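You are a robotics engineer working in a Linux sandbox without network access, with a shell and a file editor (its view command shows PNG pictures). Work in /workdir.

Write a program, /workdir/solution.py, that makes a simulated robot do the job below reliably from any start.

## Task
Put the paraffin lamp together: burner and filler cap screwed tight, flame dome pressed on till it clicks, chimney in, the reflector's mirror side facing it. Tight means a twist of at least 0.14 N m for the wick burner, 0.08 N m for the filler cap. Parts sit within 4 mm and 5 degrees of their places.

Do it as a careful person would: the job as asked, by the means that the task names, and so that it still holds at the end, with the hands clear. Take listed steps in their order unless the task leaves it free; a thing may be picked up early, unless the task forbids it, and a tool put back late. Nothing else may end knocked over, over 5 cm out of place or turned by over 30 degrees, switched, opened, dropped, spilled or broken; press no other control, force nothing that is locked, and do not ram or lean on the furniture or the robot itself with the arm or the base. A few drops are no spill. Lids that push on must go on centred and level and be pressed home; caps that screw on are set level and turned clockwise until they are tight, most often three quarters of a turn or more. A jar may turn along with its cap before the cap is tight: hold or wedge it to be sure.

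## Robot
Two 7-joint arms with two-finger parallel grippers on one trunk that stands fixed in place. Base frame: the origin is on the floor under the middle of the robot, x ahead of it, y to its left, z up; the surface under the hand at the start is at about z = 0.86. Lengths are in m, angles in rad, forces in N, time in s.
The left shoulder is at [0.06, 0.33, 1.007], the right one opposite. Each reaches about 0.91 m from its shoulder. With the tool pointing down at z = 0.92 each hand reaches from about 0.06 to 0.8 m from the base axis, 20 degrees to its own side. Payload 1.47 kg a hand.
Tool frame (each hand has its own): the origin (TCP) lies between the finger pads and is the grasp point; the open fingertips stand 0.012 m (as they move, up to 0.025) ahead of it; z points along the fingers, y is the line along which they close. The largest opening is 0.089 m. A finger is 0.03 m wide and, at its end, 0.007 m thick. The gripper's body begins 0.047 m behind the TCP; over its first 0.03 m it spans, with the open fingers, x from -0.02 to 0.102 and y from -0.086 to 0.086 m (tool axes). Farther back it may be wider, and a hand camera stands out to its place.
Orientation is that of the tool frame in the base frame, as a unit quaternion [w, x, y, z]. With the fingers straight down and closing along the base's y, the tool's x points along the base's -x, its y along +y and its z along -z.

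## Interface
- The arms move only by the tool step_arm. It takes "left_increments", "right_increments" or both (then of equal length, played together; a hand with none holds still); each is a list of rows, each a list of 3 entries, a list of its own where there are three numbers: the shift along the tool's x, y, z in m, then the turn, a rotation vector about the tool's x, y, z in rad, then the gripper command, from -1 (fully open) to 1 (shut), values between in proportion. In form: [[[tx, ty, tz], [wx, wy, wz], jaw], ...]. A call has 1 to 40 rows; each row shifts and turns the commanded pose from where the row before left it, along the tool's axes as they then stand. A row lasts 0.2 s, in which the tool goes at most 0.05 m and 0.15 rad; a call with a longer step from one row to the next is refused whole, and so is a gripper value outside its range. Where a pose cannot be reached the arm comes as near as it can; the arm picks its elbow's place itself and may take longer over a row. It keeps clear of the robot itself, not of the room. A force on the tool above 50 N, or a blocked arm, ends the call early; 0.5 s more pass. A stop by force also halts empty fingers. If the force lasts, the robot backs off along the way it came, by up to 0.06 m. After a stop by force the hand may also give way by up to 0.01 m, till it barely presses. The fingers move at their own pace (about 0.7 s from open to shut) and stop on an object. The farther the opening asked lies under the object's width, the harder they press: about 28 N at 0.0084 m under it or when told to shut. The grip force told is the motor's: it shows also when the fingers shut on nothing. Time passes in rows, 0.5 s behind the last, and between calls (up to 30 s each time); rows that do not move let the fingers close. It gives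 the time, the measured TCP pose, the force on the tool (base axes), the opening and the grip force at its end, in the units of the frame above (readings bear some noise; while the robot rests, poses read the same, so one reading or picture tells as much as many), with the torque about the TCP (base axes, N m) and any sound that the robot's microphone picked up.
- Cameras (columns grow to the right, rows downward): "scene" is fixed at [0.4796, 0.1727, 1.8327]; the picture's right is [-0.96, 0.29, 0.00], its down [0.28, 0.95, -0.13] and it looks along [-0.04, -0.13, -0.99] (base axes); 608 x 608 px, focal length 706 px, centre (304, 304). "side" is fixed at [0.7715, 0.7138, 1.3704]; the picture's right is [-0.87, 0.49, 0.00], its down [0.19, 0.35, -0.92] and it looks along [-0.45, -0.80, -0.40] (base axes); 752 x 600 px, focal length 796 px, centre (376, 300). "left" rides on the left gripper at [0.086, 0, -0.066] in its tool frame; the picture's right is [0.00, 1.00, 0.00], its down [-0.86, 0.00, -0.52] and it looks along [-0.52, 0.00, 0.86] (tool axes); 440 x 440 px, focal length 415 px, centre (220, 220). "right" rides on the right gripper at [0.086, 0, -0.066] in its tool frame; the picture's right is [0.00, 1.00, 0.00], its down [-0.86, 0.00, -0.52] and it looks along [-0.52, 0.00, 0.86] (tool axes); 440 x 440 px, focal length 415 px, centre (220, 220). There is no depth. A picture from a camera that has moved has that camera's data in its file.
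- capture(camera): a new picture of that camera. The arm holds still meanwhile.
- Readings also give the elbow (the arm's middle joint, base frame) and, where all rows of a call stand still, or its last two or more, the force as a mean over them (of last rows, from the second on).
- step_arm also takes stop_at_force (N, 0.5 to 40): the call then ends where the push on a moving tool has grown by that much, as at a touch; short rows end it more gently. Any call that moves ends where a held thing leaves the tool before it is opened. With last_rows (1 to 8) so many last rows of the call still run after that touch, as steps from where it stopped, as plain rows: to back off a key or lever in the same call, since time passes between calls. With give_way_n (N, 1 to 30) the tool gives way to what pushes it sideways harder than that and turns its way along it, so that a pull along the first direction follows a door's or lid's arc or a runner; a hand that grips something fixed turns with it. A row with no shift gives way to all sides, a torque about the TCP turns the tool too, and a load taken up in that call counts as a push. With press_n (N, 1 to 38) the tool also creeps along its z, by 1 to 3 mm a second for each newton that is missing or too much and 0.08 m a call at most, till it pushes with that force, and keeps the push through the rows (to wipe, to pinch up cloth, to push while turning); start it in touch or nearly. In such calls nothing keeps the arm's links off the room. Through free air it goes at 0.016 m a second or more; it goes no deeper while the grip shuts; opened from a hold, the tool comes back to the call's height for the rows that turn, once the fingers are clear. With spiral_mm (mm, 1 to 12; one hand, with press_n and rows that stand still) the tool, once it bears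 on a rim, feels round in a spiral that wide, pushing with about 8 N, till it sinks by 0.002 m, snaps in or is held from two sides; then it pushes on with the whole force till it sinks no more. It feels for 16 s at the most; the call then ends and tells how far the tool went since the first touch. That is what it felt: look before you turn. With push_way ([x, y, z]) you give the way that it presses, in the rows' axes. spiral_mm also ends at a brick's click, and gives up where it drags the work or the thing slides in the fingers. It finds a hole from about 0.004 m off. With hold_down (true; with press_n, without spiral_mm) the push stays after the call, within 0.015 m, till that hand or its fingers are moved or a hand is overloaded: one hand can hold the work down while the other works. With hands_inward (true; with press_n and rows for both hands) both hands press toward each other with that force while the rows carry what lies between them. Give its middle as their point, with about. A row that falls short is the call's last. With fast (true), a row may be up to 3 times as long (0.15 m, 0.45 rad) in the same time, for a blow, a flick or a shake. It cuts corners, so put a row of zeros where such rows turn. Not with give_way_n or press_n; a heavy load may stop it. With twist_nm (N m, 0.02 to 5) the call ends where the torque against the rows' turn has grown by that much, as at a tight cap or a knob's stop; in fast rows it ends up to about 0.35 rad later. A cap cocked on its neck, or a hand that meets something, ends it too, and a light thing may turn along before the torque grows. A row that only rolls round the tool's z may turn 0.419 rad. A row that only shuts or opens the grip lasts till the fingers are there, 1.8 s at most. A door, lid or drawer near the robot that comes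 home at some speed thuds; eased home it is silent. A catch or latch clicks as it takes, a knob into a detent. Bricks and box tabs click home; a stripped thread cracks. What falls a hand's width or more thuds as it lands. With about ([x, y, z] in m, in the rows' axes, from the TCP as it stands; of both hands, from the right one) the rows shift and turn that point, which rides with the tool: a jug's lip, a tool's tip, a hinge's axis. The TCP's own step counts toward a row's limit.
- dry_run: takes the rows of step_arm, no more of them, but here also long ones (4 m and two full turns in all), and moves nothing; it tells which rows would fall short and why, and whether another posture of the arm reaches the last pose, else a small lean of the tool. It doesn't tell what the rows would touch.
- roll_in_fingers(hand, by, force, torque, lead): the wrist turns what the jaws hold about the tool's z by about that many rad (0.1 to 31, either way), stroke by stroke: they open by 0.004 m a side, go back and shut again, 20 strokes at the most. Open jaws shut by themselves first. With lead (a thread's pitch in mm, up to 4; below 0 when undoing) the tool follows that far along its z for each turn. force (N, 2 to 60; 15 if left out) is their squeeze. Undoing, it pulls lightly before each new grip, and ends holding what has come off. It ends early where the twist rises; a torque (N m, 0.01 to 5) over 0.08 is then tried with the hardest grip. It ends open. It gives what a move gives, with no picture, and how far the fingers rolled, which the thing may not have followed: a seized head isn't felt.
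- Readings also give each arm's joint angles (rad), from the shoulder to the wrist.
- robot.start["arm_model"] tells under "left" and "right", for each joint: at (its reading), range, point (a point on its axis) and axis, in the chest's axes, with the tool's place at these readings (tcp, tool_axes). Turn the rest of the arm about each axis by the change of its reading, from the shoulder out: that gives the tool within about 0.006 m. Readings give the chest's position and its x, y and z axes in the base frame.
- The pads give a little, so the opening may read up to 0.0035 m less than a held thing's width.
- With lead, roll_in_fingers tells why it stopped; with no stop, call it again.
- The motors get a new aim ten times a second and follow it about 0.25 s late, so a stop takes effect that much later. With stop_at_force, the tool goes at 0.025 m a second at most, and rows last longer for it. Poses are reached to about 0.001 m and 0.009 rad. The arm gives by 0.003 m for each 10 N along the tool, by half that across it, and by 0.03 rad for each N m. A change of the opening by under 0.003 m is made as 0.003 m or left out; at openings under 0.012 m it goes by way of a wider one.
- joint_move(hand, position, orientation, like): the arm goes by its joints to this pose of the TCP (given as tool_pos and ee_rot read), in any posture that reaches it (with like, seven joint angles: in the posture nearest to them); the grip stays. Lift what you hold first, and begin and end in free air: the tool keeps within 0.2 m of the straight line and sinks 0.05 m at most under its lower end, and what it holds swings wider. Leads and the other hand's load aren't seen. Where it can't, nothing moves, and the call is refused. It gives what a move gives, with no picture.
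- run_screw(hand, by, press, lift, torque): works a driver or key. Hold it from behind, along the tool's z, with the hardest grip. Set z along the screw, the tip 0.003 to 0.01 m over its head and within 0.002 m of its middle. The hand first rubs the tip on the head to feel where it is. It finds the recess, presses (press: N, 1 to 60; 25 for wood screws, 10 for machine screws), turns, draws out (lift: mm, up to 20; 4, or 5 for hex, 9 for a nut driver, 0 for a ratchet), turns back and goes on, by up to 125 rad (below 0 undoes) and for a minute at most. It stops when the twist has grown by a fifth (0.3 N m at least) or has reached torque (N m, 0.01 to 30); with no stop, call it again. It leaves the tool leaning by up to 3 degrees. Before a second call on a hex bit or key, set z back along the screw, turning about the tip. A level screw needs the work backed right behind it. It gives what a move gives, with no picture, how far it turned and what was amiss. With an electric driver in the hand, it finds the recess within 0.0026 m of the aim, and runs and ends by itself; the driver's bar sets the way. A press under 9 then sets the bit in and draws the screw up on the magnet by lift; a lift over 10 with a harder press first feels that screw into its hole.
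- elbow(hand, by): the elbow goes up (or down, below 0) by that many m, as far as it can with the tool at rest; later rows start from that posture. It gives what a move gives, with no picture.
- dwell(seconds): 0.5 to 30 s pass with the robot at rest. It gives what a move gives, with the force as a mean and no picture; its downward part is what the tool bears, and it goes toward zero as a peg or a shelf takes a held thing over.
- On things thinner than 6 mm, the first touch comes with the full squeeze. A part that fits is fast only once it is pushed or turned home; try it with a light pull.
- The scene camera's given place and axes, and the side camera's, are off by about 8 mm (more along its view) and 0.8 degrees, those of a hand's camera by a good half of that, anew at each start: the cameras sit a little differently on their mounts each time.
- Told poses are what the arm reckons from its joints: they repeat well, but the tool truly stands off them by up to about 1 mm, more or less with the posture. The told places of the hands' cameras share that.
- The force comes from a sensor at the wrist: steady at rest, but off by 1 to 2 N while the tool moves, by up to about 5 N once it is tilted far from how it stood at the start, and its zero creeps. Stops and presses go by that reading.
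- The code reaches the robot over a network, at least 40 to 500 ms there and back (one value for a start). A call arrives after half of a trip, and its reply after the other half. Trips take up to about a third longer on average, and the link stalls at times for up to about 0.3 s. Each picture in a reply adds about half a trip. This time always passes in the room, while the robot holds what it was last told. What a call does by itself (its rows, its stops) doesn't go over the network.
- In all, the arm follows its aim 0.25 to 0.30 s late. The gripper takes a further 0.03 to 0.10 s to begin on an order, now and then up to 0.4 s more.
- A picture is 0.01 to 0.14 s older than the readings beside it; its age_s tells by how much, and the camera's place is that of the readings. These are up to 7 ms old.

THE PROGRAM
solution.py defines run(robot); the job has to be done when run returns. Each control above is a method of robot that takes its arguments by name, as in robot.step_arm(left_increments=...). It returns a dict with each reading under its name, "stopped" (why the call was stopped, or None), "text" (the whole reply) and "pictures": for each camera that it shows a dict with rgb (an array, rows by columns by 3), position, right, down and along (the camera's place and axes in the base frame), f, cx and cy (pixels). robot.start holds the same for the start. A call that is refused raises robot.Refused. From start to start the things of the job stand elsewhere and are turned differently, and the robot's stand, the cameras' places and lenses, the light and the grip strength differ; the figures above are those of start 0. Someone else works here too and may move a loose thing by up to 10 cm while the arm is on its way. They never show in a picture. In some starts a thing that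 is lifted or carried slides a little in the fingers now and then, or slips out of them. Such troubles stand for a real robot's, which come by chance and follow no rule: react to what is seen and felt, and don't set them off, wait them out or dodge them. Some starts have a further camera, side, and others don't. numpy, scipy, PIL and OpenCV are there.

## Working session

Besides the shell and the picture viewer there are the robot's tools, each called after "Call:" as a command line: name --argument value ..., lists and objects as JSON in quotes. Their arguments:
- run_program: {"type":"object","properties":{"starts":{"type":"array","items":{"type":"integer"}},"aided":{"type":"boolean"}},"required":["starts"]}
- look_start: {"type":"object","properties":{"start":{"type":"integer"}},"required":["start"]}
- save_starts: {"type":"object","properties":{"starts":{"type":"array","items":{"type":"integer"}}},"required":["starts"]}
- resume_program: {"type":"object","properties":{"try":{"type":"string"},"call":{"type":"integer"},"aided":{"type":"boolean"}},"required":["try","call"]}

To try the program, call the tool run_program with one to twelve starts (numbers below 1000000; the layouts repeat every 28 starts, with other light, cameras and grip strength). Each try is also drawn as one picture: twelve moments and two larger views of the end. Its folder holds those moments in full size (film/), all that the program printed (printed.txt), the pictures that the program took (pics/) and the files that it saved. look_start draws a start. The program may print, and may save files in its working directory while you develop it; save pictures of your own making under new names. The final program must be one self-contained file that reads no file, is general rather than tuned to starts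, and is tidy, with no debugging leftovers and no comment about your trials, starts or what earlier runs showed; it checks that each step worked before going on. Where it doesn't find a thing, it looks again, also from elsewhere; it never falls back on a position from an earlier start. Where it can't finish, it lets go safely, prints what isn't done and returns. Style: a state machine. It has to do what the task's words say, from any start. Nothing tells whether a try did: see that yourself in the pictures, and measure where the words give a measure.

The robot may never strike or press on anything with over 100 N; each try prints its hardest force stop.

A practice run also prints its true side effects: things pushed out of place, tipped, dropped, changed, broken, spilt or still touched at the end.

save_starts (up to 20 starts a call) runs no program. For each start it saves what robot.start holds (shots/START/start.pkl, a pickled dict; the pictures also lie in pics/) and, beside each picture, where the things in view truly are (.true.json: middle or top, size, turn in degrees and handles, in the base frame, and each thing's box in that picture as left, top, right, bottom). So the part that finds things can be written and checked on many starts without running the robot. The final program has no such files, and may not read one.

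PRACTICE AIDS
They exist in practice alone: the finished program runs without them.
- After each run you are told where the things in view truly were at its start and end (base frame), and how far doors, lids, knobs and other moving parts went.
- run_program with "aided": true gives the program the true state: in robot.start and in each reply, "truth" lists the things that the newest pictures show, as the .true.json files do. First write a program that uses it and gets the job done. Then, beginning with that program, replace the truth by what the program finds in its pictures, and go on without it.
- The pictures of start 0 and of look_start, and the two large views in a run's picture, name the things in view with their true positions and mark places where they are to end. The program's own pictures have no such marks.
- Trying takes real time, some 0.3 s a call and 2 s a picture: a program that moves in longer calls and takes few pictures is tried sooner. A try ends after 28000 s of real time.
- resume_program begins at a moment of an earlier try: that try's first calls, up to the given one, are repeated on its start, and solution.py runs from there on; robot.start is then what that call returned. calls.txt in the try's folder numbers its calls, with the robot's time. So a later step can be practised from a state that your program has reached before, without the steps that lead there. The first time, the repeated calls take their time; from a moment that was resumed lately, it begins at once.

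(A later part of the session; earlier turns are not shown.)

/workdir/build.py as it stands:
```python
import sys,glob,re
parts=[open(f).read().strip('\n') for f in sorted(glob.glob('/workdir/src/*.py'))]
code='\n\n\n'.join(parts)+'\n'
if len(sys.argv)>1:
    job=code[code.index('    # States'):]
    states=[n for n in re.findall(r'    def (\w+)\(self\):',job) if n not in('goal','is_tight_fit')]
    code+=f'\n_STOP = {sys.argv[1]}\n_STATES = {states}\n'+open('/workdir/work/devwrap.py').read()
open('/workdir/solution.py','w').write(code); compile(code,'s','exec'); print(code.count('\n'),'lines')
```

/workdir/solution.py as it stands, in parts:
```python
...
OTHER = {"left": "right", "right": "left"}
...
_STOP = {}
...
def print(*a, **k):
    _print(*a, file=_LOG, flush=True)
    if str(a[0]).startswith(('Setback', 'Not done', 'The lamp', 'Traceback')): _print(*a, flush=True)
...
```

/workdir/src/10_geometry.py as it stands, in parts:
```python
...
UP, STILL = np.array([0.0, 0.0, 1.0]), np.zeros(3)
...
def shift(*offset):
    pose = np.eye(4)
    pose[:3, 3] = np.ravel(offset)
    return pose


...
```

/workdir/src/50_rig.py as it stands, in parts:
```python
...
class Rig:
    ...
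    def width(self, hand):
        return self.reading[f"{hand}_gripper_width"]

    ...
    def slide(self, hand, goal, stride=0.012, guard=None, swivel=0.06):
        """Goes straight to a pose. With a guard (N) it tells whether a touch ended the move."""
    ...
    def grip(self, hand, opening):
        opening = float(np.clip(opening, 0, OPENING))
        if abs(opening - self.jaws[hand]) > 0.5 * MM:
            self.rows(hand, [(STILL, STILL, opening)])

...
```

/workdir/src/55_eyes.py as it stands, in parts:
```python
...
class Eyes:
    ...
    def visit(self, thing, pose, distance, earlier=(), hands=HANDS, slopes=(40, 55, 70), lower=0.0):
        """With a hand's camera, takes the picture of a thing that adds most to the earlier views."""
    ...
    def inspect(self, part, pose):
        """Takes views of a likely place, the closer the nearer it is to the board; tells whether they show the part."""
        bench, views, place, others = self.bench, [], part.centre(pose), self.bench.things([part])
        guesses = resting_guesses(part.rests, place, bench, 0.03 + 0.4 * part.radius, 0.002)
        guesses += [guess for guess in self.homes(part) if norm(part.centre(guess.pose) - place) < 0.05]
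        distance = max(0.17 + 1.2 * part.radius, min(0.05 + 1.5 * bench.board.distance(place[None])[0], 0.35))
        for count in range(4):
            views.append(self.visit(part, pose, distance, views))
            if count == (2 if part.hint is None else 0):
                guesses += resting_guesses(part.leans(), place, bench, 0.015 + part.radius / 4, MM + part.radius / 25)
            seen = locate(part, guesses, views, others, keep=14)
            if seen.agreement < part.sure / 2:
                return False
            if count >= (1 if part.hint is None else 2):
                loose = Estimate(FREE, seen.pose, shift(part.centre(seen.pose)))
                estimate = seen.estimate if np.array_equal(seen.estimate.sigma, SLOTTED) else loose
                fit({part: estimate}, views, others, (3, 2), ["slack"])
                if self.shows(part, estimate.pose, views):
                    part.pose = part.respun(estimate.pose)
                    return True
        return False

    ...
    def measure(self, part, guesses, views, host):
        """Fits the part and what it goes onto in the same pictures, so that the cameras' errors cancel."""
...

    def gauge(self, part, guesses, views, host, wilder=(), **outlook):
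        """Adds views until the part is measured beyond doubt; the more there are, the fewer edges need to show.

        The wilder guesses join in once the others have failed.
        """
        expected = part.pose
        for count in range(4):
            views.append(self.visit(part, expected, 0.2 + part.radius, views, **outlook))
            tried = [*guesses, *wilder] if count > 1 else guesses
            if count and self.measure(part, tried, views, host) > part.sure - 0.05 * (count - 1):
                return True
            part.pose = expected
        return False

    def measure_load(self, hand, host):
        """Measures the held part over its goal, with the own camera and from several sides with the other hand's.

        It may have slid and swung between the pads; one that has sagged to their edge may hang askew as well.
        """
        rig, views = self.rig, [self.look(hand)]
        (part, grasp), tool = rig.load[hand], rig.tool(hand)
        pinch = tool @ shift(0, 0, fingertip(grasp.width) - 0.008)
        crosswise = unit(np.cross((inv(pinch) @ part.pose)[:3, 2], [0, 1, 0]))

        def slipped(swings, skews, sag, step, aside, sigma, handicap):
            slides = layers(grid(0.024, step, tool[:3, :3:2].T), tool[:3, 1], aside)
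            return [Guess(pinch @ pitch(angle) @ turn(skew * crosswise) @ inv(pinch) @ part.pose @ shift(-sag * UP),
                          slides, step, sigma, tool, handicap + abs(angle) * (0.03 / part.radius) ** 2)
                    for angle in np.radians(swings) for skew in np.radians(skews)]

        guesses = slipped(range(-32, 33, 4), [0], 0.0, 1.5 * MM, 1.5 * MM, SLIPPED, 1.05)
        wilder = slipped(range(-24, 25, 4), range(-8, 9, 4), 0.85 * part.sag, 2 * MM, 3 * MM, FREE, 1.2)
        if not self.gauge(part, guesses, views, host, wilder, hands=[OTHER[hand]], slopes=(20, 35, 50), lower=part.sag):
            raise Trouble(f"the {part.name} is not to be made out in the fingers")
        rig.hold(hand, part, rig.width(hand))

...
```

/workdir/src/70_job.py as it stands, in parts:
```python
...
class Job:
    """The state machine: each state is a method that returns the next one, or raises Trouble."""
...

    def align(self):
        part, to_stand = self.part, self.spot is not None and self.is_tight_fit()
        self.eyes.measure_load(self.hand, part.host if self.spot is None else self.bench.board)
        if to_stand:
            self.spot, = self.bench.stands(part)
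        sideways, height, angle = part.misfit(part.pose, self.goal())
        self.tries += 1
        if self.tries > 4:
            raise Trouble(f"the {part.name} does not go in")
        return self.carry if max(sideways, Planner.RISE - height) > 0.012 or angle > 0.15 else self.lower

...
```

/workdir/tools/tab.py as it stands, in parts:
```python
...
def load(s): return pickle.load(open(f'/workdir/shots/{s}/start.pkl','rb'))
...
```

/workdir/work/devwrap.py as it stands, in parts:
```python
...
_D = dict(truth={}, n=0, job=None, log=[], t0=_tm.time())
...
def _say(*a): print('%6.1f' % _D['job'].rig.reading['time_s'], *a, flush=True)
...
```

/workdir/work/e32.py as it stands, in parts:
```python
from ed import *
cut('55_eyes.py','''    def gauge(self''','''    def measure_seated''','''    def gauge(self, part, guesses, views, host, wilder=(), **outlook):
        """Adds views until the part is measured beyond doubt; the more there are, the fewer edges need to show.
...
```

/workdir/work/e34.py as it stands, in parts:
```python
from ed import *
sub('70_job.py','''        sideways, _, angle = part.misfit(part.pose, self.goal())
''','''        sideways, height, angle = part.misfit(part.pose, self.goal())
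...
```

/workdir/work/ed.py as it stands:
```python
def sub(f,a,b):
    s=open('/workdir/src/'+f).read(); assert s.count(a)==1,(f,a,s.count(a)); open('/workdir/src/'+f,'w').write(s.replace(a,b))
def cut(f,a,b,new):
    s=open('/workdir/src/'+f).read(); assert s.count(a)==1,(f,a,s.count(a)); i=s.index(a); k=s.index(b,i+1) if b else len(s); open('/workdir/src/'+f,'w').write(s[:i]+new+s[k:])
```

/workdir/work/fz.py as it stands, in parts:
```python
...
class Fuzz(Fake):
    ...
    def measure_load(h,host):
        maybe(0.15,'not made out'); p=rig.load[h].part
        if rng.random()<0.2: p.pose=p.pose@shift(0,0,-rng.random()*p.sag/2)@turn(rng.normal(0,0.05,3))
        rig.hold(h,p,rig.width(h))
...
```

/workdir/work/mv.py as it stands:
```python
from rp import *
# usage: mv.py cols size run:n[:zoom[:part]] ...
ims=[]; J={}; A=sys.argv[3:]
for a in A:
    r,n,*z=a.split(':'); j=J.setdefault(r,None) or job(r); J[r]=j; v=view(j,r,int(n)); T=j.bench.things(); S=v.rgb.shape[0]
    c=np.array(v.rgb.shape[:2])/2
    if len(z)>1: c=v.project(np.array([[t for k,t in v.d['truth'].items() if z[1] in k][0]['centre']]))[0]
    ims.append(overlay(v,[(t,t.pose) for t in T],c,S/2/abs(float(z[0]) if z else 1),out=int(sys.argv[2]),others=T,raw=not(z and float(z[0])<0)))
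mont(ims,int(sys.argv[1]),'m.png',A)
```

```bash
cd /workdir && grep -n -A22 "CHOOSE reflector" runs/028_start171/log.txt | head -34 | sed 's/| tank.*//; s/(.* s real)//' | cut -c1-160; cat >> work/devwrap.py <<'E'
_back_out = Job.back_out
def _slid(self):
    if _D['state'] == 'lift' and self.part.name in _STOP.get('slide', []):
        _STOP['slide'].remove(self.part.name); rig, h = self.rig, self.hand; load, rig.load[h] = rig.load[h], None
        rig.grip(h, rig.width(h) + 0.01); rig.slide(h, shift(0.03 * UP) @ rig.aim[h]); rig.grip(h, 0); rig.load[h] = load; _say('  TEST: slid', rig.width(h))
    _back_out(self)
Job.back_out = _slid
E
python build.py "{'first':'reflector','slide':['reflector'],'pick':'wick burner'}"
```

```text
129: 901.5 CHOOSE reflector #449 
130- 901.5   plan ('left', 1.2, 'tool tilt 45', 'lean 45', 0.0137, None)
131- 901.5 PICK reflector #449 
132- 907.7   confirm #453 [1.9 0.5 0. ] at [0.6438 0.2295 0.9506] tilt 1.7
133- 913.0 LIFT reflector #456 
134- 913.0   hold left 0.0135 part in tool [-74.2  -4.8  93.2] [ 0.707  0.    -0.707]
135- 914.4 CARRY reflector #457 
136- 919.5 ALIGN reflector #460 
137- 932.3   measure 0.52 [(462, 0.6), (466, 0.24), (469, 0.53)] misfit [ 9.1 19.   4.3] at [0.6052 0.0687 1.0238] tilt 4.2 
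138- 932.3   hold left 0.0135 part in tool [-86.   -6.7 118.1] [ 0.655  0.017 -0.756]
139- 932.3 CARRY reflector #469 
140- 948.4 ALIGN reflector #474 
141- 963.3   measure 0.49 [(476, 0.65), (480, 0.16), (485, 0.5)] misfit [ 3.1 45.3  0.8] at [0.6044 0.0694 1.0504] tilt 0.5 
142- 963.3   hold left 0.0135 part in tool [-83.7  -7.4 119.7] [ 0.651  0.017 -0.759]
143- 963.3 LOWER reflector #485 
144- 973.5    #487 step_arm stop: TOUCH heard: None
145- 975.8    #489 step_arm stop: TOUCH heard: None
146- 977.9    #491 step_arm stop: TOUCH heard: None
147- 980.1    #493 step_arm stop: TOUCH heard: None
148- 982.3    #495 step_arm stop: TOUCH heard: None
149- 984.4    #497 step_arm stop: TOUCH heard: None
150- 986.6    #499 step_arm stop: TOUCH heard: None
151- 987.8 ALIGN reflector #500 
--
170:1166.0 CHOOSE reflector #559 
171-1166.0   plan ('left', 4.4, 'tool tilt 76', 'lean 75', 0.007, None)
172-1166.0 PICK reflector #559 
173-1205.5   confirm #565 None at [0.5824 0.0853 1.0049] tilt 10.3
174-Setback: the reflector has been moved.
175-1205.5 RECOVER reflector #565 
176-1205.5 SURVEY reflector #565 
177-1276.0   shows reflector False [(572, 0.59), (575, 0.22), (582, 0.66)] at [0.583  0.0855 1.0026] tilt 10.1
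178-1312.0   shows reflector True [(572, 0.42), (575, 0.38), (582, 0.37), (586, 0.65)] at [0.5835 0.0836 1.0035] tilt 10.9
179:1312.0 CHOOSE reflector #586 
2263 lines
```

Call:
run_program --starts '[160,165]' --aided true

```text
start 160: the program ran to its end; ended at 308 s after 151 calls; force stops 0; side effects: none; picture: runs/029_start160/film.png
truly, at the start (base frame, m): lamp chimney middle [0.618, 0.204, 0.954], turned 105.0 degrees; lamp reflector middle [0.695, 0.23, 0.95], turned -90.0 degrees; filler cap middle [0.489, -0.05, 0.875], turned -103.0 degrees; wick burner middle [0.624, -0.168, 0.886], turned -97.0 degrees; flame dome middle [0.697, -0.108, 0.887], turned -113.0 degrees; lamp tank middle [0.597, 0.075, 0.913], turned -90.0 degrees; lamp board middle [0.622, 0.075, 0.88], turned -90.0 degrees; middle table drawer middle [0.45, 0.0, 0.753], slid to 0.0 (shut 0.0, open 0.312)
truly, at the end (base frame, m): lamp chimney middle [0.618, 0.204, 0.954], turned 105.0 degrees; lamp reflector middle [0.652, 0.074, 1.004], turned -90.0 degrees; filler cap middle [0.489, -0.05, 0.875], turned -103.0 degrees; wick burner middle [0.624, -0.168, 0.886], turned -97.0 degrees; flame dome middle [0.697, -0.108, 0.887], turned -113.0 degrees
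truly, parts that move: middle table drawer slides from 0 (shut) to 312 (open) mm: 0 at the start, 0 to 0 on the way, 0 at the end; nut cracker lever turns from -75 (shut) to 4 (open) degrees: -75 at the start, -75 to -75 on the way, -75 at the end; filter tap turns from 0 (shut) to 90 (open) degrees: 0 at the start, 0 to 0 on the way, 0 at the end; soda maker head turns from 0 (shut) to 80 (open) degrees: 80 at the start, 80 to 80 on the way, 80 at the end; pressing cup slides from 0 (shut) to 82 (open) mm: -0 at the start, -0 to -0 on the way, -0 at the end
Setback: the reflector slid in the fingers.

start 165: the program ran to its end; ended at 381 s after 160 calls; force stops 0; side effects: none; picture: runs/029_start165/film.png
truly, at the start (base frame, m): lamp chimney middle [0.479, 0.115, 0.954], turned 87.0 degrees; lamp reflector middle [0.595, 0.13, 0.95], turned -90.0 degrees; filler cap middle [0.594, -0.259, 0.875], turned 29.0 degrees; wick burner middle [0.378, -0.224, 0.892], turned 101.0 degrees; flame dome middle [0.622, -0.025, 0.887], turned 108.0 degrees; lamp tank middle [0.497, -0.025, 0.913], turned -90.0 degrees; lamp board middle [0.522, -0.025, 0.88], turned -90.0 degrees
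truly, at the end (base frame, m): lamp chimney middle [0.479, 0.115, 0.954], turned 87.0 degrees; lamp reflector middle [0.552, -0.025, 1.004], turned -90.0 degrees; filler cap middle [0.595, -0.258, 0.875], turned 30.0 degrees; wick burner middle [0.378, -0.223, 0.892], turned 101.0 degrees; flame dome middle [0.622, -0.025, 0.887], turned 108.0 degrees
truly, parts that move: nut cracker lever turns from -75 (shut) to 4 (open) degrees: -75 at the start, -75 to -75 on the way, -75 at the end; left table drawer slides from 0 (shut) to 312 (open) mm: 0 at the start, 0 to 0 on the way, 0 at the end; pressing cup slides from 0 (shut) to 82 (open) mm: -0 at the start, -0 to -0 on the way, -0 at the end
Setback: the reflector slid in the fingers.
```

```bash
cd /workdir && sed -n 152,169p runs/028_start171/log.txt | sed 's/| tank.*//; s/(.* s real)//' | cut -c1-170; cd work; OMP_NUM_THREADS=1 python mv.py 3 400 028_171:476:-1 028_171:480:-1 028_171:485:-1; ls -la m.png
```

```text
1001.1   measure 0.5 [(502, 0.69), (507, 0.1), (511, 0.53)] misfit [ 0.9 47.1  0.7] at [0.6038 0.0716 1.0522] tilt 0.4 
1001.1   hold left 0.0135 part in tool [-81.1  -7.9 119. ] [ 0.642  0.02  -0.766]
1001.1 LOWER reflector #511 
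1011.1    #513 step_arm stop: TOUCH heard: None
1013.3    #515 step_arm stop: TOUCH heard: None
1017.5    #517 step_arm stop: TOUCH heard: None
1017.5 RELEASE reflector #517 
1017.5   height 1.9 [-0.9 -0.6  0.4]
1020.5 FASTEN reflector #519 
1020.5 CHECK reflector #519 
1033.8   measure 0.21 [(524, 0.27), (528, 0.12)] misfit [6.4 3.6 4.9] at [0.598  0.0719 1.0082] tilt 4.9 
1046.3   measure 0.11 [(524, 0.16), (528, 0.11), (534, 0.05)] misfit [5.3 8.1 2.9] at [0.5975 0.0709 1.0131] tilt 1.1 
1055.2   measure 0.12 [(524, 0.24), (528, 0.08), (534, 0.02), (538, 0.08)] misfit [6.1 8.8 3.9] at [0.5974 0.074  1.0135] tilt 3.5 
Setback: the reflector does not sit right.
1055.2 RECOVER reflector #538 
1055.2 SURVEY reflector #538 
1125.5   shows reflector False [(545, 0.6), (549, 0.48), (553, 0.34)] at [0.5845 0.0873 1.0032] tilt 12.1
1166.0   shows reflector True [(545, 0.58), (549, 0.61), (553, 0.37), (559, 0.61)] at [0.5824 0.0853 1.0049] tilt 10.3
-rw-r--r-- 1 agent agent 733336 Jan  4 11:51 m.png
```

View /workdir/work/m.png

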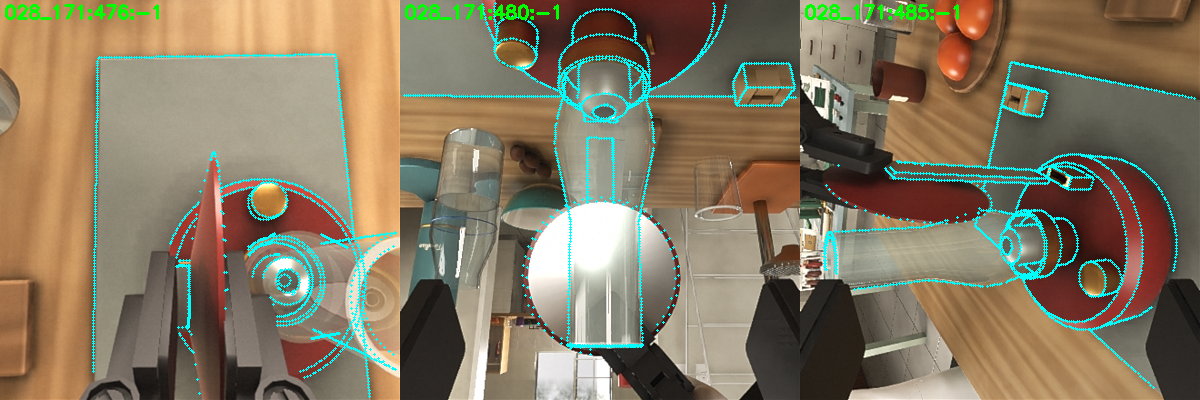

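```bash
cd /workdir/work && python - <<'E'
from ed import *
sub('55_eyes.py',"def gauge(self, part, guesses, views, host, wilder=(), **outlook):","def gauge(self, part, guesses, views, host, wilder=(), least=2, **outlook):")
sub('55_eyes.py','''        for count in range(4):
            views.append(self.visit(part, expected, 0.2 + part.radius, views, **outlook))
            tried = [*guesses, *wilder] if count > 1 else guesses
            if count and self.measure(part, tried, views, host) > part.sure - 0.05 * (count - 1):
''','''        for count in range(1, 5):
            views.append(self.visit(part, expected, 0.2 + part.radius, views, **outlook))
            tried = [*guesses, *wilder] if count > 2 else guesses
            if count >= least and self.measure(part, tried, views, host) > part.sure - 0.05 * (count - 2):
''')
sub('55_eyes.py',"        The wilder guesses join in once the others have failed.","        The wilder guesses join in from the third view on.")
sub('55_eyes.py',"    def measure_load(self, hand, host):","    def measure_load(self, hand, host, sides):")
sub('55_eyes.py',"with the own camera and from several sides with the other hand's.","with the own camera and from so many sides with the other hand's.")
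sub('55_eyes.py',"        if not self.gauge(part, guesses, views, host, wilder, hands=[OTHER[hand]], slopes=(20, 35, 50), lower=part.sag):\n","        if not self.gauge(part, guesses, views, host, wilder, sides,\n                          hands=[OTHER[hand]], slopes=(20, 35, 50), lower=part.sag):\n")
sub('70_job.py','''    def align(self):
''','''    def align(self):
        """Measures the part in the fingers; from one more side if the first time did not lead to its seat."""
''')
sub('70_job.py',"part.host if self.spot is None else self.bench.board)","part.host if self.spot is None else self.bench.board, 3 if self.tries else 2)")
E
sed -i 's/def measure_load(\([^)]*\))/def measure_load(\1,sides=2)/' fz.py; cd ..; awk 'length>120 {print FILENAME": "FNR": "length}' src/*.py; cp -r src work/bak/src13; python build.py; grep -n "_STOP\|truth\|pickle" solution.py
```

```text
2169 lines
```

Call:
run_program --starts '[177,178,179,180,181,182,183,184,185,186,187,188]'

```text
start 177: the program ran to its end; ended at 1322 s after 633 calls; force stops 0; side effects: none; picture: runs/030_start177/film.png
truly, at the start (base frame, m): lamp chimney middle [0.46, 0.382, 0.887], turned 2.0 degrees; lamp reflector middle [0.645, 0.18, 0.95], turned -90.0 degrees; filler cap middle [0.623, -0.242, 0.869], turned -83.0 degrees; wick burner middle [0.484, -0.154, 0.898], turned -99.0 degrees; flame dome middle [0.682, -0.179, 0.887], turned 2.0 degrees; lamp tank middle [0.547, 0.025, 0.913], turned -90.0 degrees; lamp board middle [0.572, 0.025, 0.88], turned -90.0 degrees; wiping cloth middle [0.543, -0.433, 0.863], its own corners [[0.465, -0.349, 0.866], [0.46, -0.506, 0.863], [0.617, -0.514, 0.865], [0.622, -0.356, 0.863]], 100% lying open
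truly, at the end (base frame, m): lamp chimney middle [0.547, 0.024, 1.04], turned 14.0 degrees; lamp reflector middle [0.603, 0.023, 1.004], turned -91.0 degrees; filler cap middle [0.547, -0.034, 0.936], turned 107.0 degrees; wick burner middle [0.546, 0.026, 0.954], turned -120.0 degrees; flame dome middle [0.548, 0.024, 0.973], turned -1.0 degrees
truly, parts that move: nut cracker lever turns from -75 (shut) to 4 (open) degrees: -75 at the start, -75 to -75 on the way, -75 at the end; filter tap turns from 0 (shut) to 90 (open) degrees: 0 at the start, 0 to 0 on the way, 0 at the end; soda maker head turns from 0 (shut) to 80 (open) degrees: 80 at the start, 80 to 80 on the way, 80 at the end; gas button slides from 0 (shut) to 5 (open) mm: -0 at the start, -0 to -0 on the way, -0 at the end; grind screw turns from 0 (shut) to 60 (open) degrees: 0 at the start, 0 to 0 on the way, 0 at the end; pressing cup slides from 0 (shut) to 82 (open) mm: -0 at the start, -0 to -0 on the way, -0 at the end; left table drawer slides from 0 (shut) to 312 (open) mm: 0 at the start, 0 to 0 on the way, 0 at the end
Setback: the chimney slipped out.
Setback: the chimney slipped out.
Setback: the reflector has been moved.
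The lamp is together.

start 178: the program ran to its end; ended at 956 s after 453 calls; force stops 0; side effects: none; picture: runs/030_start178/film.png
truly, at the start (base frame, m): lamp chimney middle [0.628, 0.12, 0.954], turned 112.0 degrees; lamp reflector middle [0.695, 0.13, 0.95], turned -90.0 degrees; filler cap middle [0.717, -0.266, 0.869], turned 88.0 degrees; wick burner middle [0.458, -0.151, 0.889], turned 79.0 degrees; flame dome middle [0.602, -0.308, 0.875], turned 118.0 degrees; coffee caddy middle [0.665, 0.52, 0.903], turned -90.0 degrees; lamp tank middle [0.597, -0.025, 0.913], turned -90.0 degrees
truly, at the end (base frame, m): lamp chimney middle [0.599, -0.025, 1.04], turned 55.0 degrees; lamp reflector middle [0.654, -0.026, 1.004], turned -91.0 degrees; filler cap middle [0.598, -0.083, 0.936], turned 88.0 degrees; wick burner middle [0.597, -0.027, 0.954], turned -49.0 degrees; flame dome middle [0.599, -0.025, 0.973], turned 138.0 degrees
truly, parts that move: nut cracker lever turns from -75 (shut) to 4 (open) degrees: -75 at the start, -75 to -75 on the way, -75 at the end; filter tap turns from 0 (shut) to 90 (open) degrees: 0 at the start, 0 to 0 on the way, 0 at the end; pressing cup slides from 0 (shut) to 82 (open) mm: -0 at the start, -0 to -0 on the way, -0 at the end
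The lamp is together.

start 179: the program ran to its end; ended at 1033 s after 455 calls; force stops 0; side effects: none; picture: runs/030_start179/film.png
truly, at the start (base frame, m): lamp chimney middle [0.495, 0.241, 0.954], turned -166.0 degrees; lamp reflector middle [0.595, 0.18, 0.95], turned -90.0 degrees; filler cap middle [0.628, 0.043, 0.881], turned 127.0 degrees; wick burner middle [0.638, -0.17, 0.898], turned -41.0 degrees; flame dome middle [0.358, -0.217, 0.875], turned 72.0 degrees; lamp tank middle [0.497, 0.025, 0.913], turned -90.0 degrees; lamp board middle [0.522, 0.025, 0.88], turned -90.0 degrees; wiping cloth middle [0.493, -0.433, 0.863], its own corners [[0.415, -0.349, 0.866], [0.41, -0.506, 0.863], [0.567, -0.513, 0.865], [0.572, -0.356, 0.863]], 100% lying open
truly, at the end (base frame, m): lamp chimney middle [0.5, 0.024, 1.04], turned 134.0 degrees; lamp reflector middle [0.555, 0.024, 1.004], turned -91.0 degrees; filler cap middle [0.5, -0.034, 0.936], turned 78.0 degrees; wick burner middle [0.5, 0.022, 0.954], turned 1.0 degrees; flame dome middle [0.5, 0.024, 0.973], turned -110.0 degrees
truly, parts that move: nut cracker lever turns from -75 (shut) to 4 (open) degrees: -75 at the start, -75 to -75 on the way, -75 at the end; pressing cup slides from 0 (shut) to 82 (open) mm: -0 at the start, -0 to -0 on the way, -0 at the end; soda maker head turns from 0 (shut) to 80 (open) degrees: 80 at the start, 80 to 80 on the way, 80 at the end; grind screw turns from 0 (shut) to 60 (open) degrees: 0 at the start, 0 to 0 on the way, 0 at the end; filter tap turns from 0 (shut) to 90 (open) degrees: 0 at the start, 0 to 0 on the way, 0 at the end
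The lamp is together.

start 180: the program ran to its end; ended at 924 s after 417 calls; force stops 0; side effects: none; picture: runs/030_start180/film.png
truly, at the start (base frame, m): lamp chimney middle [0.398, 0.435, 0.887], turned 179.0 degrees; lamp reflector middle [0.595, 0.23, 0.95], turned -90.0 degrees; filler cap middle [0.442, 0.225, 0.881], turned -47.0 degrees; wick burner middle [0.388, -0.154, 0.892], turned -127.0 degrees; flame dome middle [0.499, -0.162, 0.88], turned 138.0 degrees; lamp tank middle [0.497, 0.075, 0.913], turned -90.0 degrees; lamp board middle [0.522, 0.075, 0.88], turned -90.0 degrees
truly, at the end (base frame, m): lamp chimney middle [0.499, 0.076, 1.04], turned 169.0 degrees; lamp reflector middle [0.554, 0.075, 1.004], turned -91.0 degrees; filler cap middle [0.498, 0.017, 0.936], turned 175.0 degrees; wick burner middle [0.5, 0.073, 0.954], turned 27.0 degrees; flame dome middle [0.499, 0.075, 0.973], turned -31.0 degrees
truly, parts that move: nut cracker lever turns from -75 (shut) to 4 (open) degrees: -75 at the start, -75 to -75 on the way, -75 at the end; pressing cup slides from 0 (shut) to 82 (open) mm: -0 at the start, -0 to -0 on the way, -0 at the end
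Setback: the fingers missed the filler cap.
The lamp is together.

start 181: the program ran to its end; ended at 1196 s after 492 calls; force stops 0; side effects: none; picture: runs/030_start181/film.png
truly, at the start (base frame, m): lamp chimney middle [0.594, 0.374, 0.887], turned -176.0 degrees; lamp reflector middle [0.645, 0.18, 0.95], turned -90.0 degrees; filler cap middle [0.685, 0.213, 0.881], turned 158.0 degrees; wick burner middle [0.462, -0.119, 0.898], turned -115.0 degrees; flame dome middle [0.656, -0.257, 0.875], turned -126.0 degrees; lamp tank middle [0.547, 0.025, 0.913], turned -90.0 degrees; lamp board middle [0.572, 0.025, 0.88], turned -90.0 degrees
truly, at the end (base frame, m): lamp chimney middle [0.549, 0.026, 1.04], turned 29.0 degrees; lamp reflector middle [0.603, 0.025, 1.004], turned -91.0 degrees; filler cap middle [0.547, -0.032, 0.936], turned -164.0 degrees; wick burner middle [0.549, 0.028, 0.954], turned 157.0 degrees; flame dome middle [0.548, 0.026, 0.973], turned 21.0 degrees
truly, parts that move: filter tap turns from 0 (shut) to 90 (open) degrees: 0 at the start, 0 to 0 on the way, 0 at the end; nut cracker lever turns from -75 (shut) to 4 (open) degrees: -75 at the start, -75 to -75 on the way, -75 at the end; soda maker head turns from 0 (shut) to 80 (open) degrees: 80 at the start, 80 to 80 on the way, 80 at the end
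Setback: the fingers missed the wick burner.
The lamp is together.

start 182: the program ran to its end; ended at 1064 s after 446 calls; force stops 0; side effects: none; picture: runs/030_start182/film.png
truly, at the start (base frame, m): lamp chimney middle [0.355, 0.272, 0.887], turned 92.0 degrees; lamp reflector middle [0.695, 0.23, 0.95], turned -90.0 degrees; filler cap middle [0.485, 0.097, 0.869], turned -73.0 degrees; wick burner middle [0.538, -0.116, 0.898], turned -153.0 degrees; flame dome middle [0.712, 0.044, 0.887], turned 12.0 degrees; lamp tank middle [0.597, 0.075, 0.913], turned -90.0 degrees; lamp board middle [0.622, 0.075, 0.88], turned -90.0 degrees
truly, at the end (base frame, m): lamp chimney middle [0.599, 0.074, 1.04], turned 10.0 degrees; lamp reflector middle [0.654, 0.073, 1.004], turned -91.0 degrees; filler cap middle [0.598, 0.015, 0.936], turned 1.0 degrees; wick burner middle [0.596, 0.074, 0.954], turned -118.0 degrees; flame dome middle [0.598, 0.073, 0.973], turned -13.0 degrees
truly, parts that move: nut cracker lever turns from -75 (shut) to 4 (open) degrees: -75 at the start, -75 to -75 on the way, -75 at the end; filter tap turns from 0 (shut) to 90 (open) degrees: 0 at the start, 0 to 0 on the way, 0 at the end
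Setback: the chimney slipped out.
The lamp is together.

start 183: the program ran to its end; ended at 939 s after 450 calls; force stops 0; side effects: none; picture: runs/030_start183/film.png
truly, at the start (base frame, m): lamp chimney middle [0.273, 0.188, 0.887], turned -73.0 degrees; lamp reflector middle [0.595, 0.18, 0.95], turned -90.0 degrees; filler cap middle [0.546, 0.216, 0.881], turned 78.0 degrees; wick burner middle [0.661, -0.05, 0.893], turned -102.0 degrees; flame dome middle [0.498, -0.192, 0.887], turned 74.0 degrees; lamp tank middle [0.497, 0.025, 0.913], turned -90.0 degrees; lamp board middle [0.522, 0.025, 0.88], turned -90.0 degrees; wiping cloth middle [0.493, -0.433, 0.863], its own corners [[0.415, -0.349, 0.866], [0.41, -0.506, 0.863], [0.567, -0.514, 0.865], [0.572, -0.356, 0.863]], 100% lying open
truly, at the end (base frame, m): lamp chimney middle [0.499, 0.024, 1.04], turned 29.0 degrees; lamp reflector middle [0.554, 0.024, 1.004], turned -90.0 degrees; filler cap middle [0.498, -0.034, 0.936], turned -14.0 degrees; wick burner middle [0.496, 0.024, 0.954], turned -77.0 degrees; flame dome middle [0.499, 0.024, 0.973], turned 102.0 degrees
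truly, parts that move: nut cracker lever turns from -75 (shut) to 4 (open) degrees: -75 at the start, -75 to -75 on the way, -75 at the end; pressing cup slides from 0 (shut) to 82 (open) mm: -0 at the start, -0 to -0 on the way, -0 at the end
Setback: the reflector slid in the fingers.
The lamp is together.

start 184: the program ran to its end; ended at 940 s after 442 calls; force stops 0; side effects: none; picture: runs/030_start184/film.png
truly, at the start (base frame, m): lamp chimney middle [0.512, 0.123, 0.954], turned -38.0 degrees; lamp reflector middle [0.695, 0.13, 0.95], turned -90.0 degrees; filler cap middle [0.545, -0.293, 0.869], turned -12.0 degrees; wick burner middle [0.73, -0.201, 0.898], turned -145.0 degrees; flame dome middle [0.483, 0.007, 0.875], turned -75.0 degrees; lamp tank middle [0.597, -0.025, 0.913], turned -90.0 degrees; lamp board middle [0.622, -0.025, 0.88], turned -90.0 degrees
truly, at the end (base frame, m): lamp chimney middle [0.598, -0.024, 1.04], turned -19.0 degrees; lamp reflector middle [0.653, -0.025, 1.004], turned -91.0 degrees; filler cap middle [0.598, -0.083, 0.936], turned -57.0 degrees; wick burner middle [0.596, -0.024, 0.954], turned -105.0 degrees; flame dome middle [0.598, -0.025, 0.973], turned 134.0 degrees
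truly, parts that move: nut cracker lever turns from -75 (shut) to 4 (open) degrees: -75 at the start, -75 to -75 on the way, -75 at the end
The lamp is together.

start 185: the program ran to its end; ended at 883 s after 418 calls; force stops 0; side effects: none; picture: runs/030_start185/film.png
truly, at the start (base frame, m): lamp chimney middle [0.565, 0.277, 0.954], turned -177.0 degrees; lamp reflector middle [0.645, 0.28, 0.95], turned -90.0 degrees; filler cap middle [0.671, 0.142, 0.881], turned 76.0 degrees; wick burner middle [0.542, -0.09, 0.898], turned 68.0 degrees; flame dome middle [0.709, 0.059, 0.881], turned -170.0 degrees; lamp tank middle [0.547, 0.125, 0.913], turned -90.0 degrees; lamp board middle [0.572, 0.125, 0.88], turned -90.0 degrees
truly, at the end (base frame, m): lamp chimney middle [0.548, 0.123, 1.04], turned 177.0 degrees; lamp reflector middle [0.604, 0.123, 1.004], turned -91.0 degrees; filler cap middle [0.548, 0.065, 0.936], turned 11.0 degrees; wick burner middle [0.55, 0.125, 0.954], turned 149.0 degrees; flame dome middle [0.548, 0.123, 0.973], turned -22.0 degrees
truly, parts that move: nut cracker lever turns from -75 (shut) to 4 (open) degrees: -75 at the start, -75 to -75 on the way, -75 at the end; pressing cup slides from 0 (shut) to 82 (open) mm: -0 at the start, -0 to -0 on the way, -0 at the end; citrus press lever turns from 0 (shut) to 100 (open) degrees: -0 at the start, -0 to -0 on the way, -0 at the end
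Setback: the flame dome has been moved.
The lamp is together.

start 186: the program ran to its end; ended at 1164 s after 487 calls; force stops 0; side effects: none; picture: runs/030_start186/film.png
truly, at the start (base frame, m): lamp chimney middle [0.829, 0.314, 0.889], turned -81.0 degrees; lamp reflector middle [0.645, 0.23, 0.95], turned -90.0 degrees; filler cap middle [0.438, -0.091, 0.874], turned 0.0 degrees; wick burner middle [0.622, -0.184, 0.889], turned 176.0 degrees; flame dome middle [0.446, -0.15, 0.881], turned 66.0 degrees; lamp tank middle [0.547, 0.075, 0.913], turned -90.0 degrees; wiping cloth middle [0.543, -0.383, 0.863], its own corners [[0.465, -0.299, 0.866], [0.46, -0.456, 0.863], [0.617, -0.464, 0.865], [0.622, -0.306, 0.863]], 100% lying open; coffee caddy middle [0.615, 0.62, 0.903], turned -90.0 degrees; lamp board middle [0.572, 0.075, 0.88], turned -90.0 degrees
truly, at the end (base frame, m): lamp chimney middle [0.548, 0.073, 1.04], turned -79.0 degrees; lamp reflector middle [0.603, 0.072, 1.004], turned -91.0 degrees; filler cap middle [0.548, 0.015, 0.936], turned 90.0 degrees; wick burner middle [0.546, 0.074, 0.954], turned -109.0 degrees; flame dome middle [0.548, 0.073, 0.973], turned -137.0 degrees
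truly, parts that move: nut cracker lever turns from -75 (shut) to 4 (open) degrees: -75 at the start, -75 to -75 on the way, -75 at the end; filter tap turns from 0 (shut) to 90 (open) degrees: 0 at the start, 0 to 0 on the way, 0 at the end; pressing cup slides from 0 (shut) to 82 (open) mm: -0 at the start, -0 to -0 on the way, -0 at the end; grind screw turns from 0 (shut) to 60 (open) degrees: 0 at the start, 0 to 0 on the way, 0 at the end
The lamp is together.

start 187: the program ran to its end; ended at 891 s after 450 calls; force stops 0; side effects: none; picture: runs/030_start187/film.png
truly, at the start (base frame, m): lamp chimney middle [0.531, 0.169, 0.954], turned 6.0 degrees; lamp reflector middle [0.645, 0.13, 0.95], turned -90.0 degrees; filler cap middle [0.592, -0.258, 0.875], turned -104.0 degrees; wick burner middle [0.717, -0.139, 0.892], turned 6.0 degrees; flame dome middle [0.684, -0.205, 0.887], turned -78.0 degrees; coffee caddy middle [0.615, 0.52, 0.903], turned -90.0 degrees; lamp tank middle [0.547, -0.025, 0.913], turned -90.0 degrees; lamp board middle [0.572, -0.025, 0.88], turned -90.0 degrees
truly, at the end (base frame, m): lamp chimney middle [0.549, -0.024, 1.04], turned -45.0 degrees; lamp reflector middle [0.603, -0.026, 1.004], turned -91.0 degrees; filler cap middle [0.547, -0.083, 0.936], turned 47.0 degrees; wick burner middle [0.55, -0.027, 0.954], turned 37.0 degrees; flame dome middle [0.548, -0.025, 0.973], turned 67.0 degrees
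truly, parts that move: nut cracker lever turns from -75 (shut) to 4 (open) degrees: -75 at the start, -75 to -75 on the way, -75 at the end; filter tap turns from 0 (shut) to 90 (open) degrees: 0 at the start, 0 to 0 on the way, 0 at the end; pressing cup slides from 0 (shut) to 82 (open) mm: -0 at the start, -0 to -0 on the way, -0 at the end
The lamp is together.

start 188: the program ran to its end; ended at 853 s after 403 calls; force stops 0; side effects: none; picture: runs/030_start188/film.png
truly, at the start (base frame, m): lamp chimney middle [0.618, 0.204, 0.954], turned 105.0 degrees; lamp reflector middle [0.695, 0.23, 0.95], turned -90.0 degrees; filler cap middle [0.489, -0.05, 0.875], turned -103.0 degrees; wick burner middle [0.624, -0.168, 0.886], turned -97.0 degrees; flame dome middle [0.697, -0.108, 0.887], turned -113.0 degrees; lamp tank middle [0.597, 0.075, 0.913], turned -90.0 degrees; lamp board middle [0.622, 0.075, 0.88], turned -90.0 degrees
truly, at the end (base frame, m): lamp chimney middle [0.598, 0.073, 1.04], turned 18.0 degrees; lamp reflector middle [0.653, 0.073, 1.004], turned -91.0 degrees; filler cap middle [0.597, 0.015, 0.936], turned 166.0 degrees; wick burner middle [0.595, 0.072, 0.954], turned -65.0 degrees; flame dome middle [0.597, 0.073, 0.973], turned -74.0 degrees
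truly, parts that move: filter tap turns from 0 (shut) to 90 (open) degrees: 0 at the start, 0 to 0 on the way, 0 at the end; nut cracker lever turns from -75 (shut) to 4 (open) degrees: -75 at the start, -75 to -75 on the way, -75 at the end; pressing cup slides from 0 (shut) to 82 (open) mm: -0 at the start, -0 to -0 on the way, -0 at the end
The lamp is together.
```

```bash
cd /workdir && wc -l solution.py && python -c "import ast;ast.parse(open('solution.py').read());print('ok')" && grep -nE "open\(|pickle|imwrite|\.save\(|truth" solution.py; ls -d runs/030_*; ls runs/030_start177 runs/030_start177/film; for d in runs/030_*; do echo "== $d"; tail -n 4 $d/printed.txt; done
```

```text
2169 solution.py
ok
1187:        def is_open(a, b):
1191:        if direct and is_open(start, goal):
1351:            if (a, b) not in checked and not is_open(nodes[a], nodes[b]):
runs/030_start177
runs/030_start178
runs/030_start179
runs/030_start180
runs/030_start181
runs/030_start182
runs/030_start183
runs/030_start184
runs/030_start185
runs/030_start186
runs/030_start187
runs/030_start188
runs/030_start177:
calls.txt
film
film.png
pics
printed.txt
solution.py

runs/030_start177/film:
00_0s.png
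01_32s.png
02_95s.png
03_158s.png
04_230s.png
05_369s.png
06_526s.png
07_765s.png
08_887s.png
09_1012s.png
10_1212s.png
11_1322s.png
== runs/030_start177
Setback: the chimney slipped out.
Setback: the chimney slipped out.
Setback: the reflector has been moved.
The lamp is together.
== runs/030_start178
The lamp is together.
== runs/030_start179
The lamp is together.
== runs/030_start180
Setback: the fingers missed the filler cap.
The lamp is together.
== runs/030_start181
Setback: the fingers missed the wick burner.
The lamp is together.
== runs/030_start182
Setback: the chimney slipped out.
The lamp is together.
== runs/030_start183
Setback: the reflector slid in the fingers.
The lamp is together.
== runs/030_start184
The lamp is together.
== runs/030_start185
Setback: the flame dome has been moved.
The lamp is together.
== runs/030_start186
The lamp is together.
== runs/030_start187
The lamp is together.
== runs/030_start188
The lamp is together.
```

```bash
cd /workdir && for d in runs/030_*; do cmp solution.py $d/solution.py || echo "differs $d"; done; python -c "
from PIL import Image
im=Image.open('runs/030_start177/film.png');print(im.size)"
```

```text
(1280, 1000)
```

View /workdir/runs/030_start177/film.png

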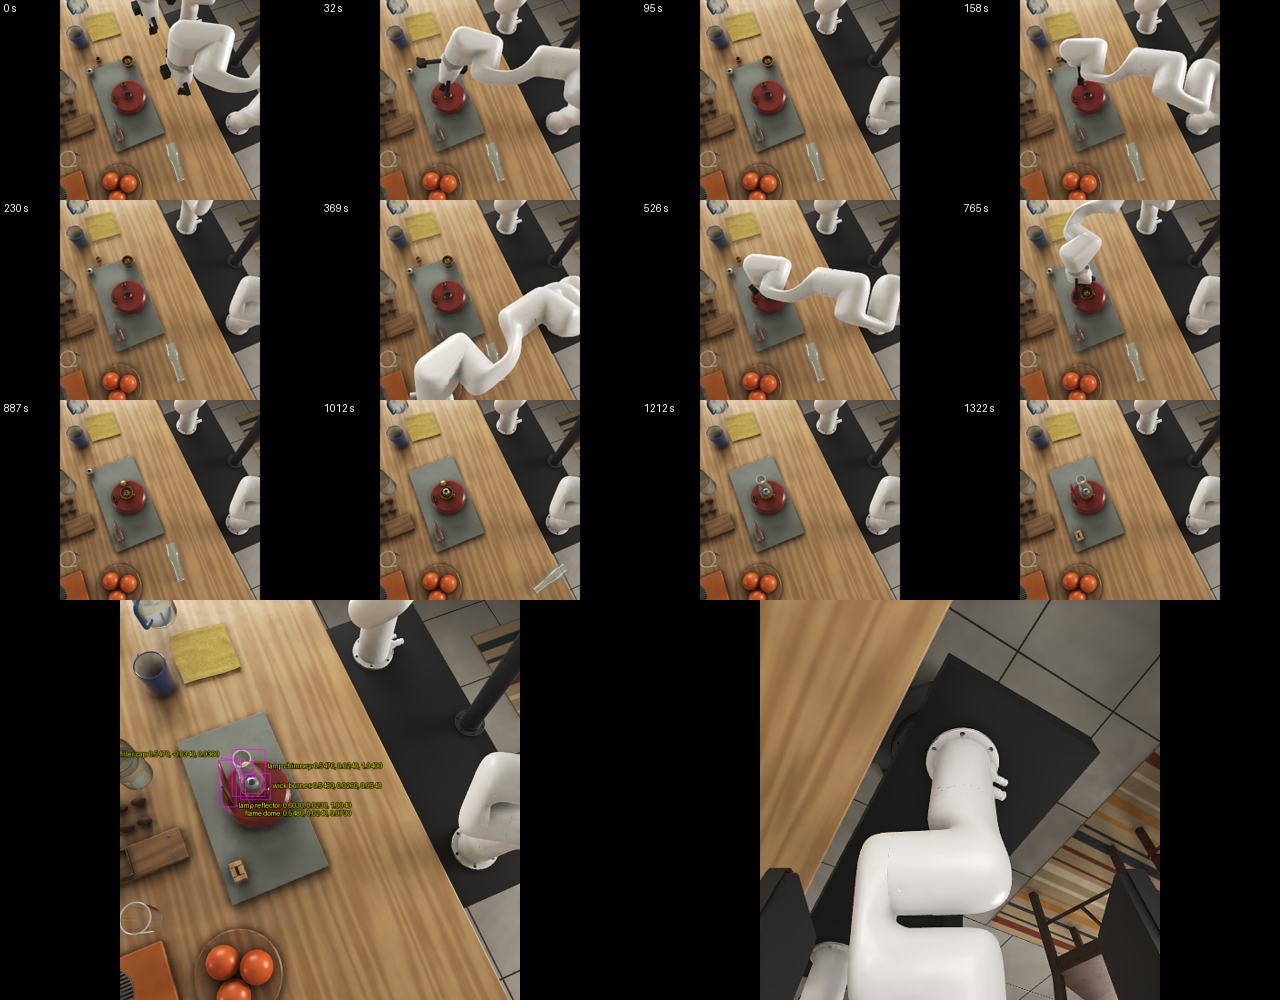

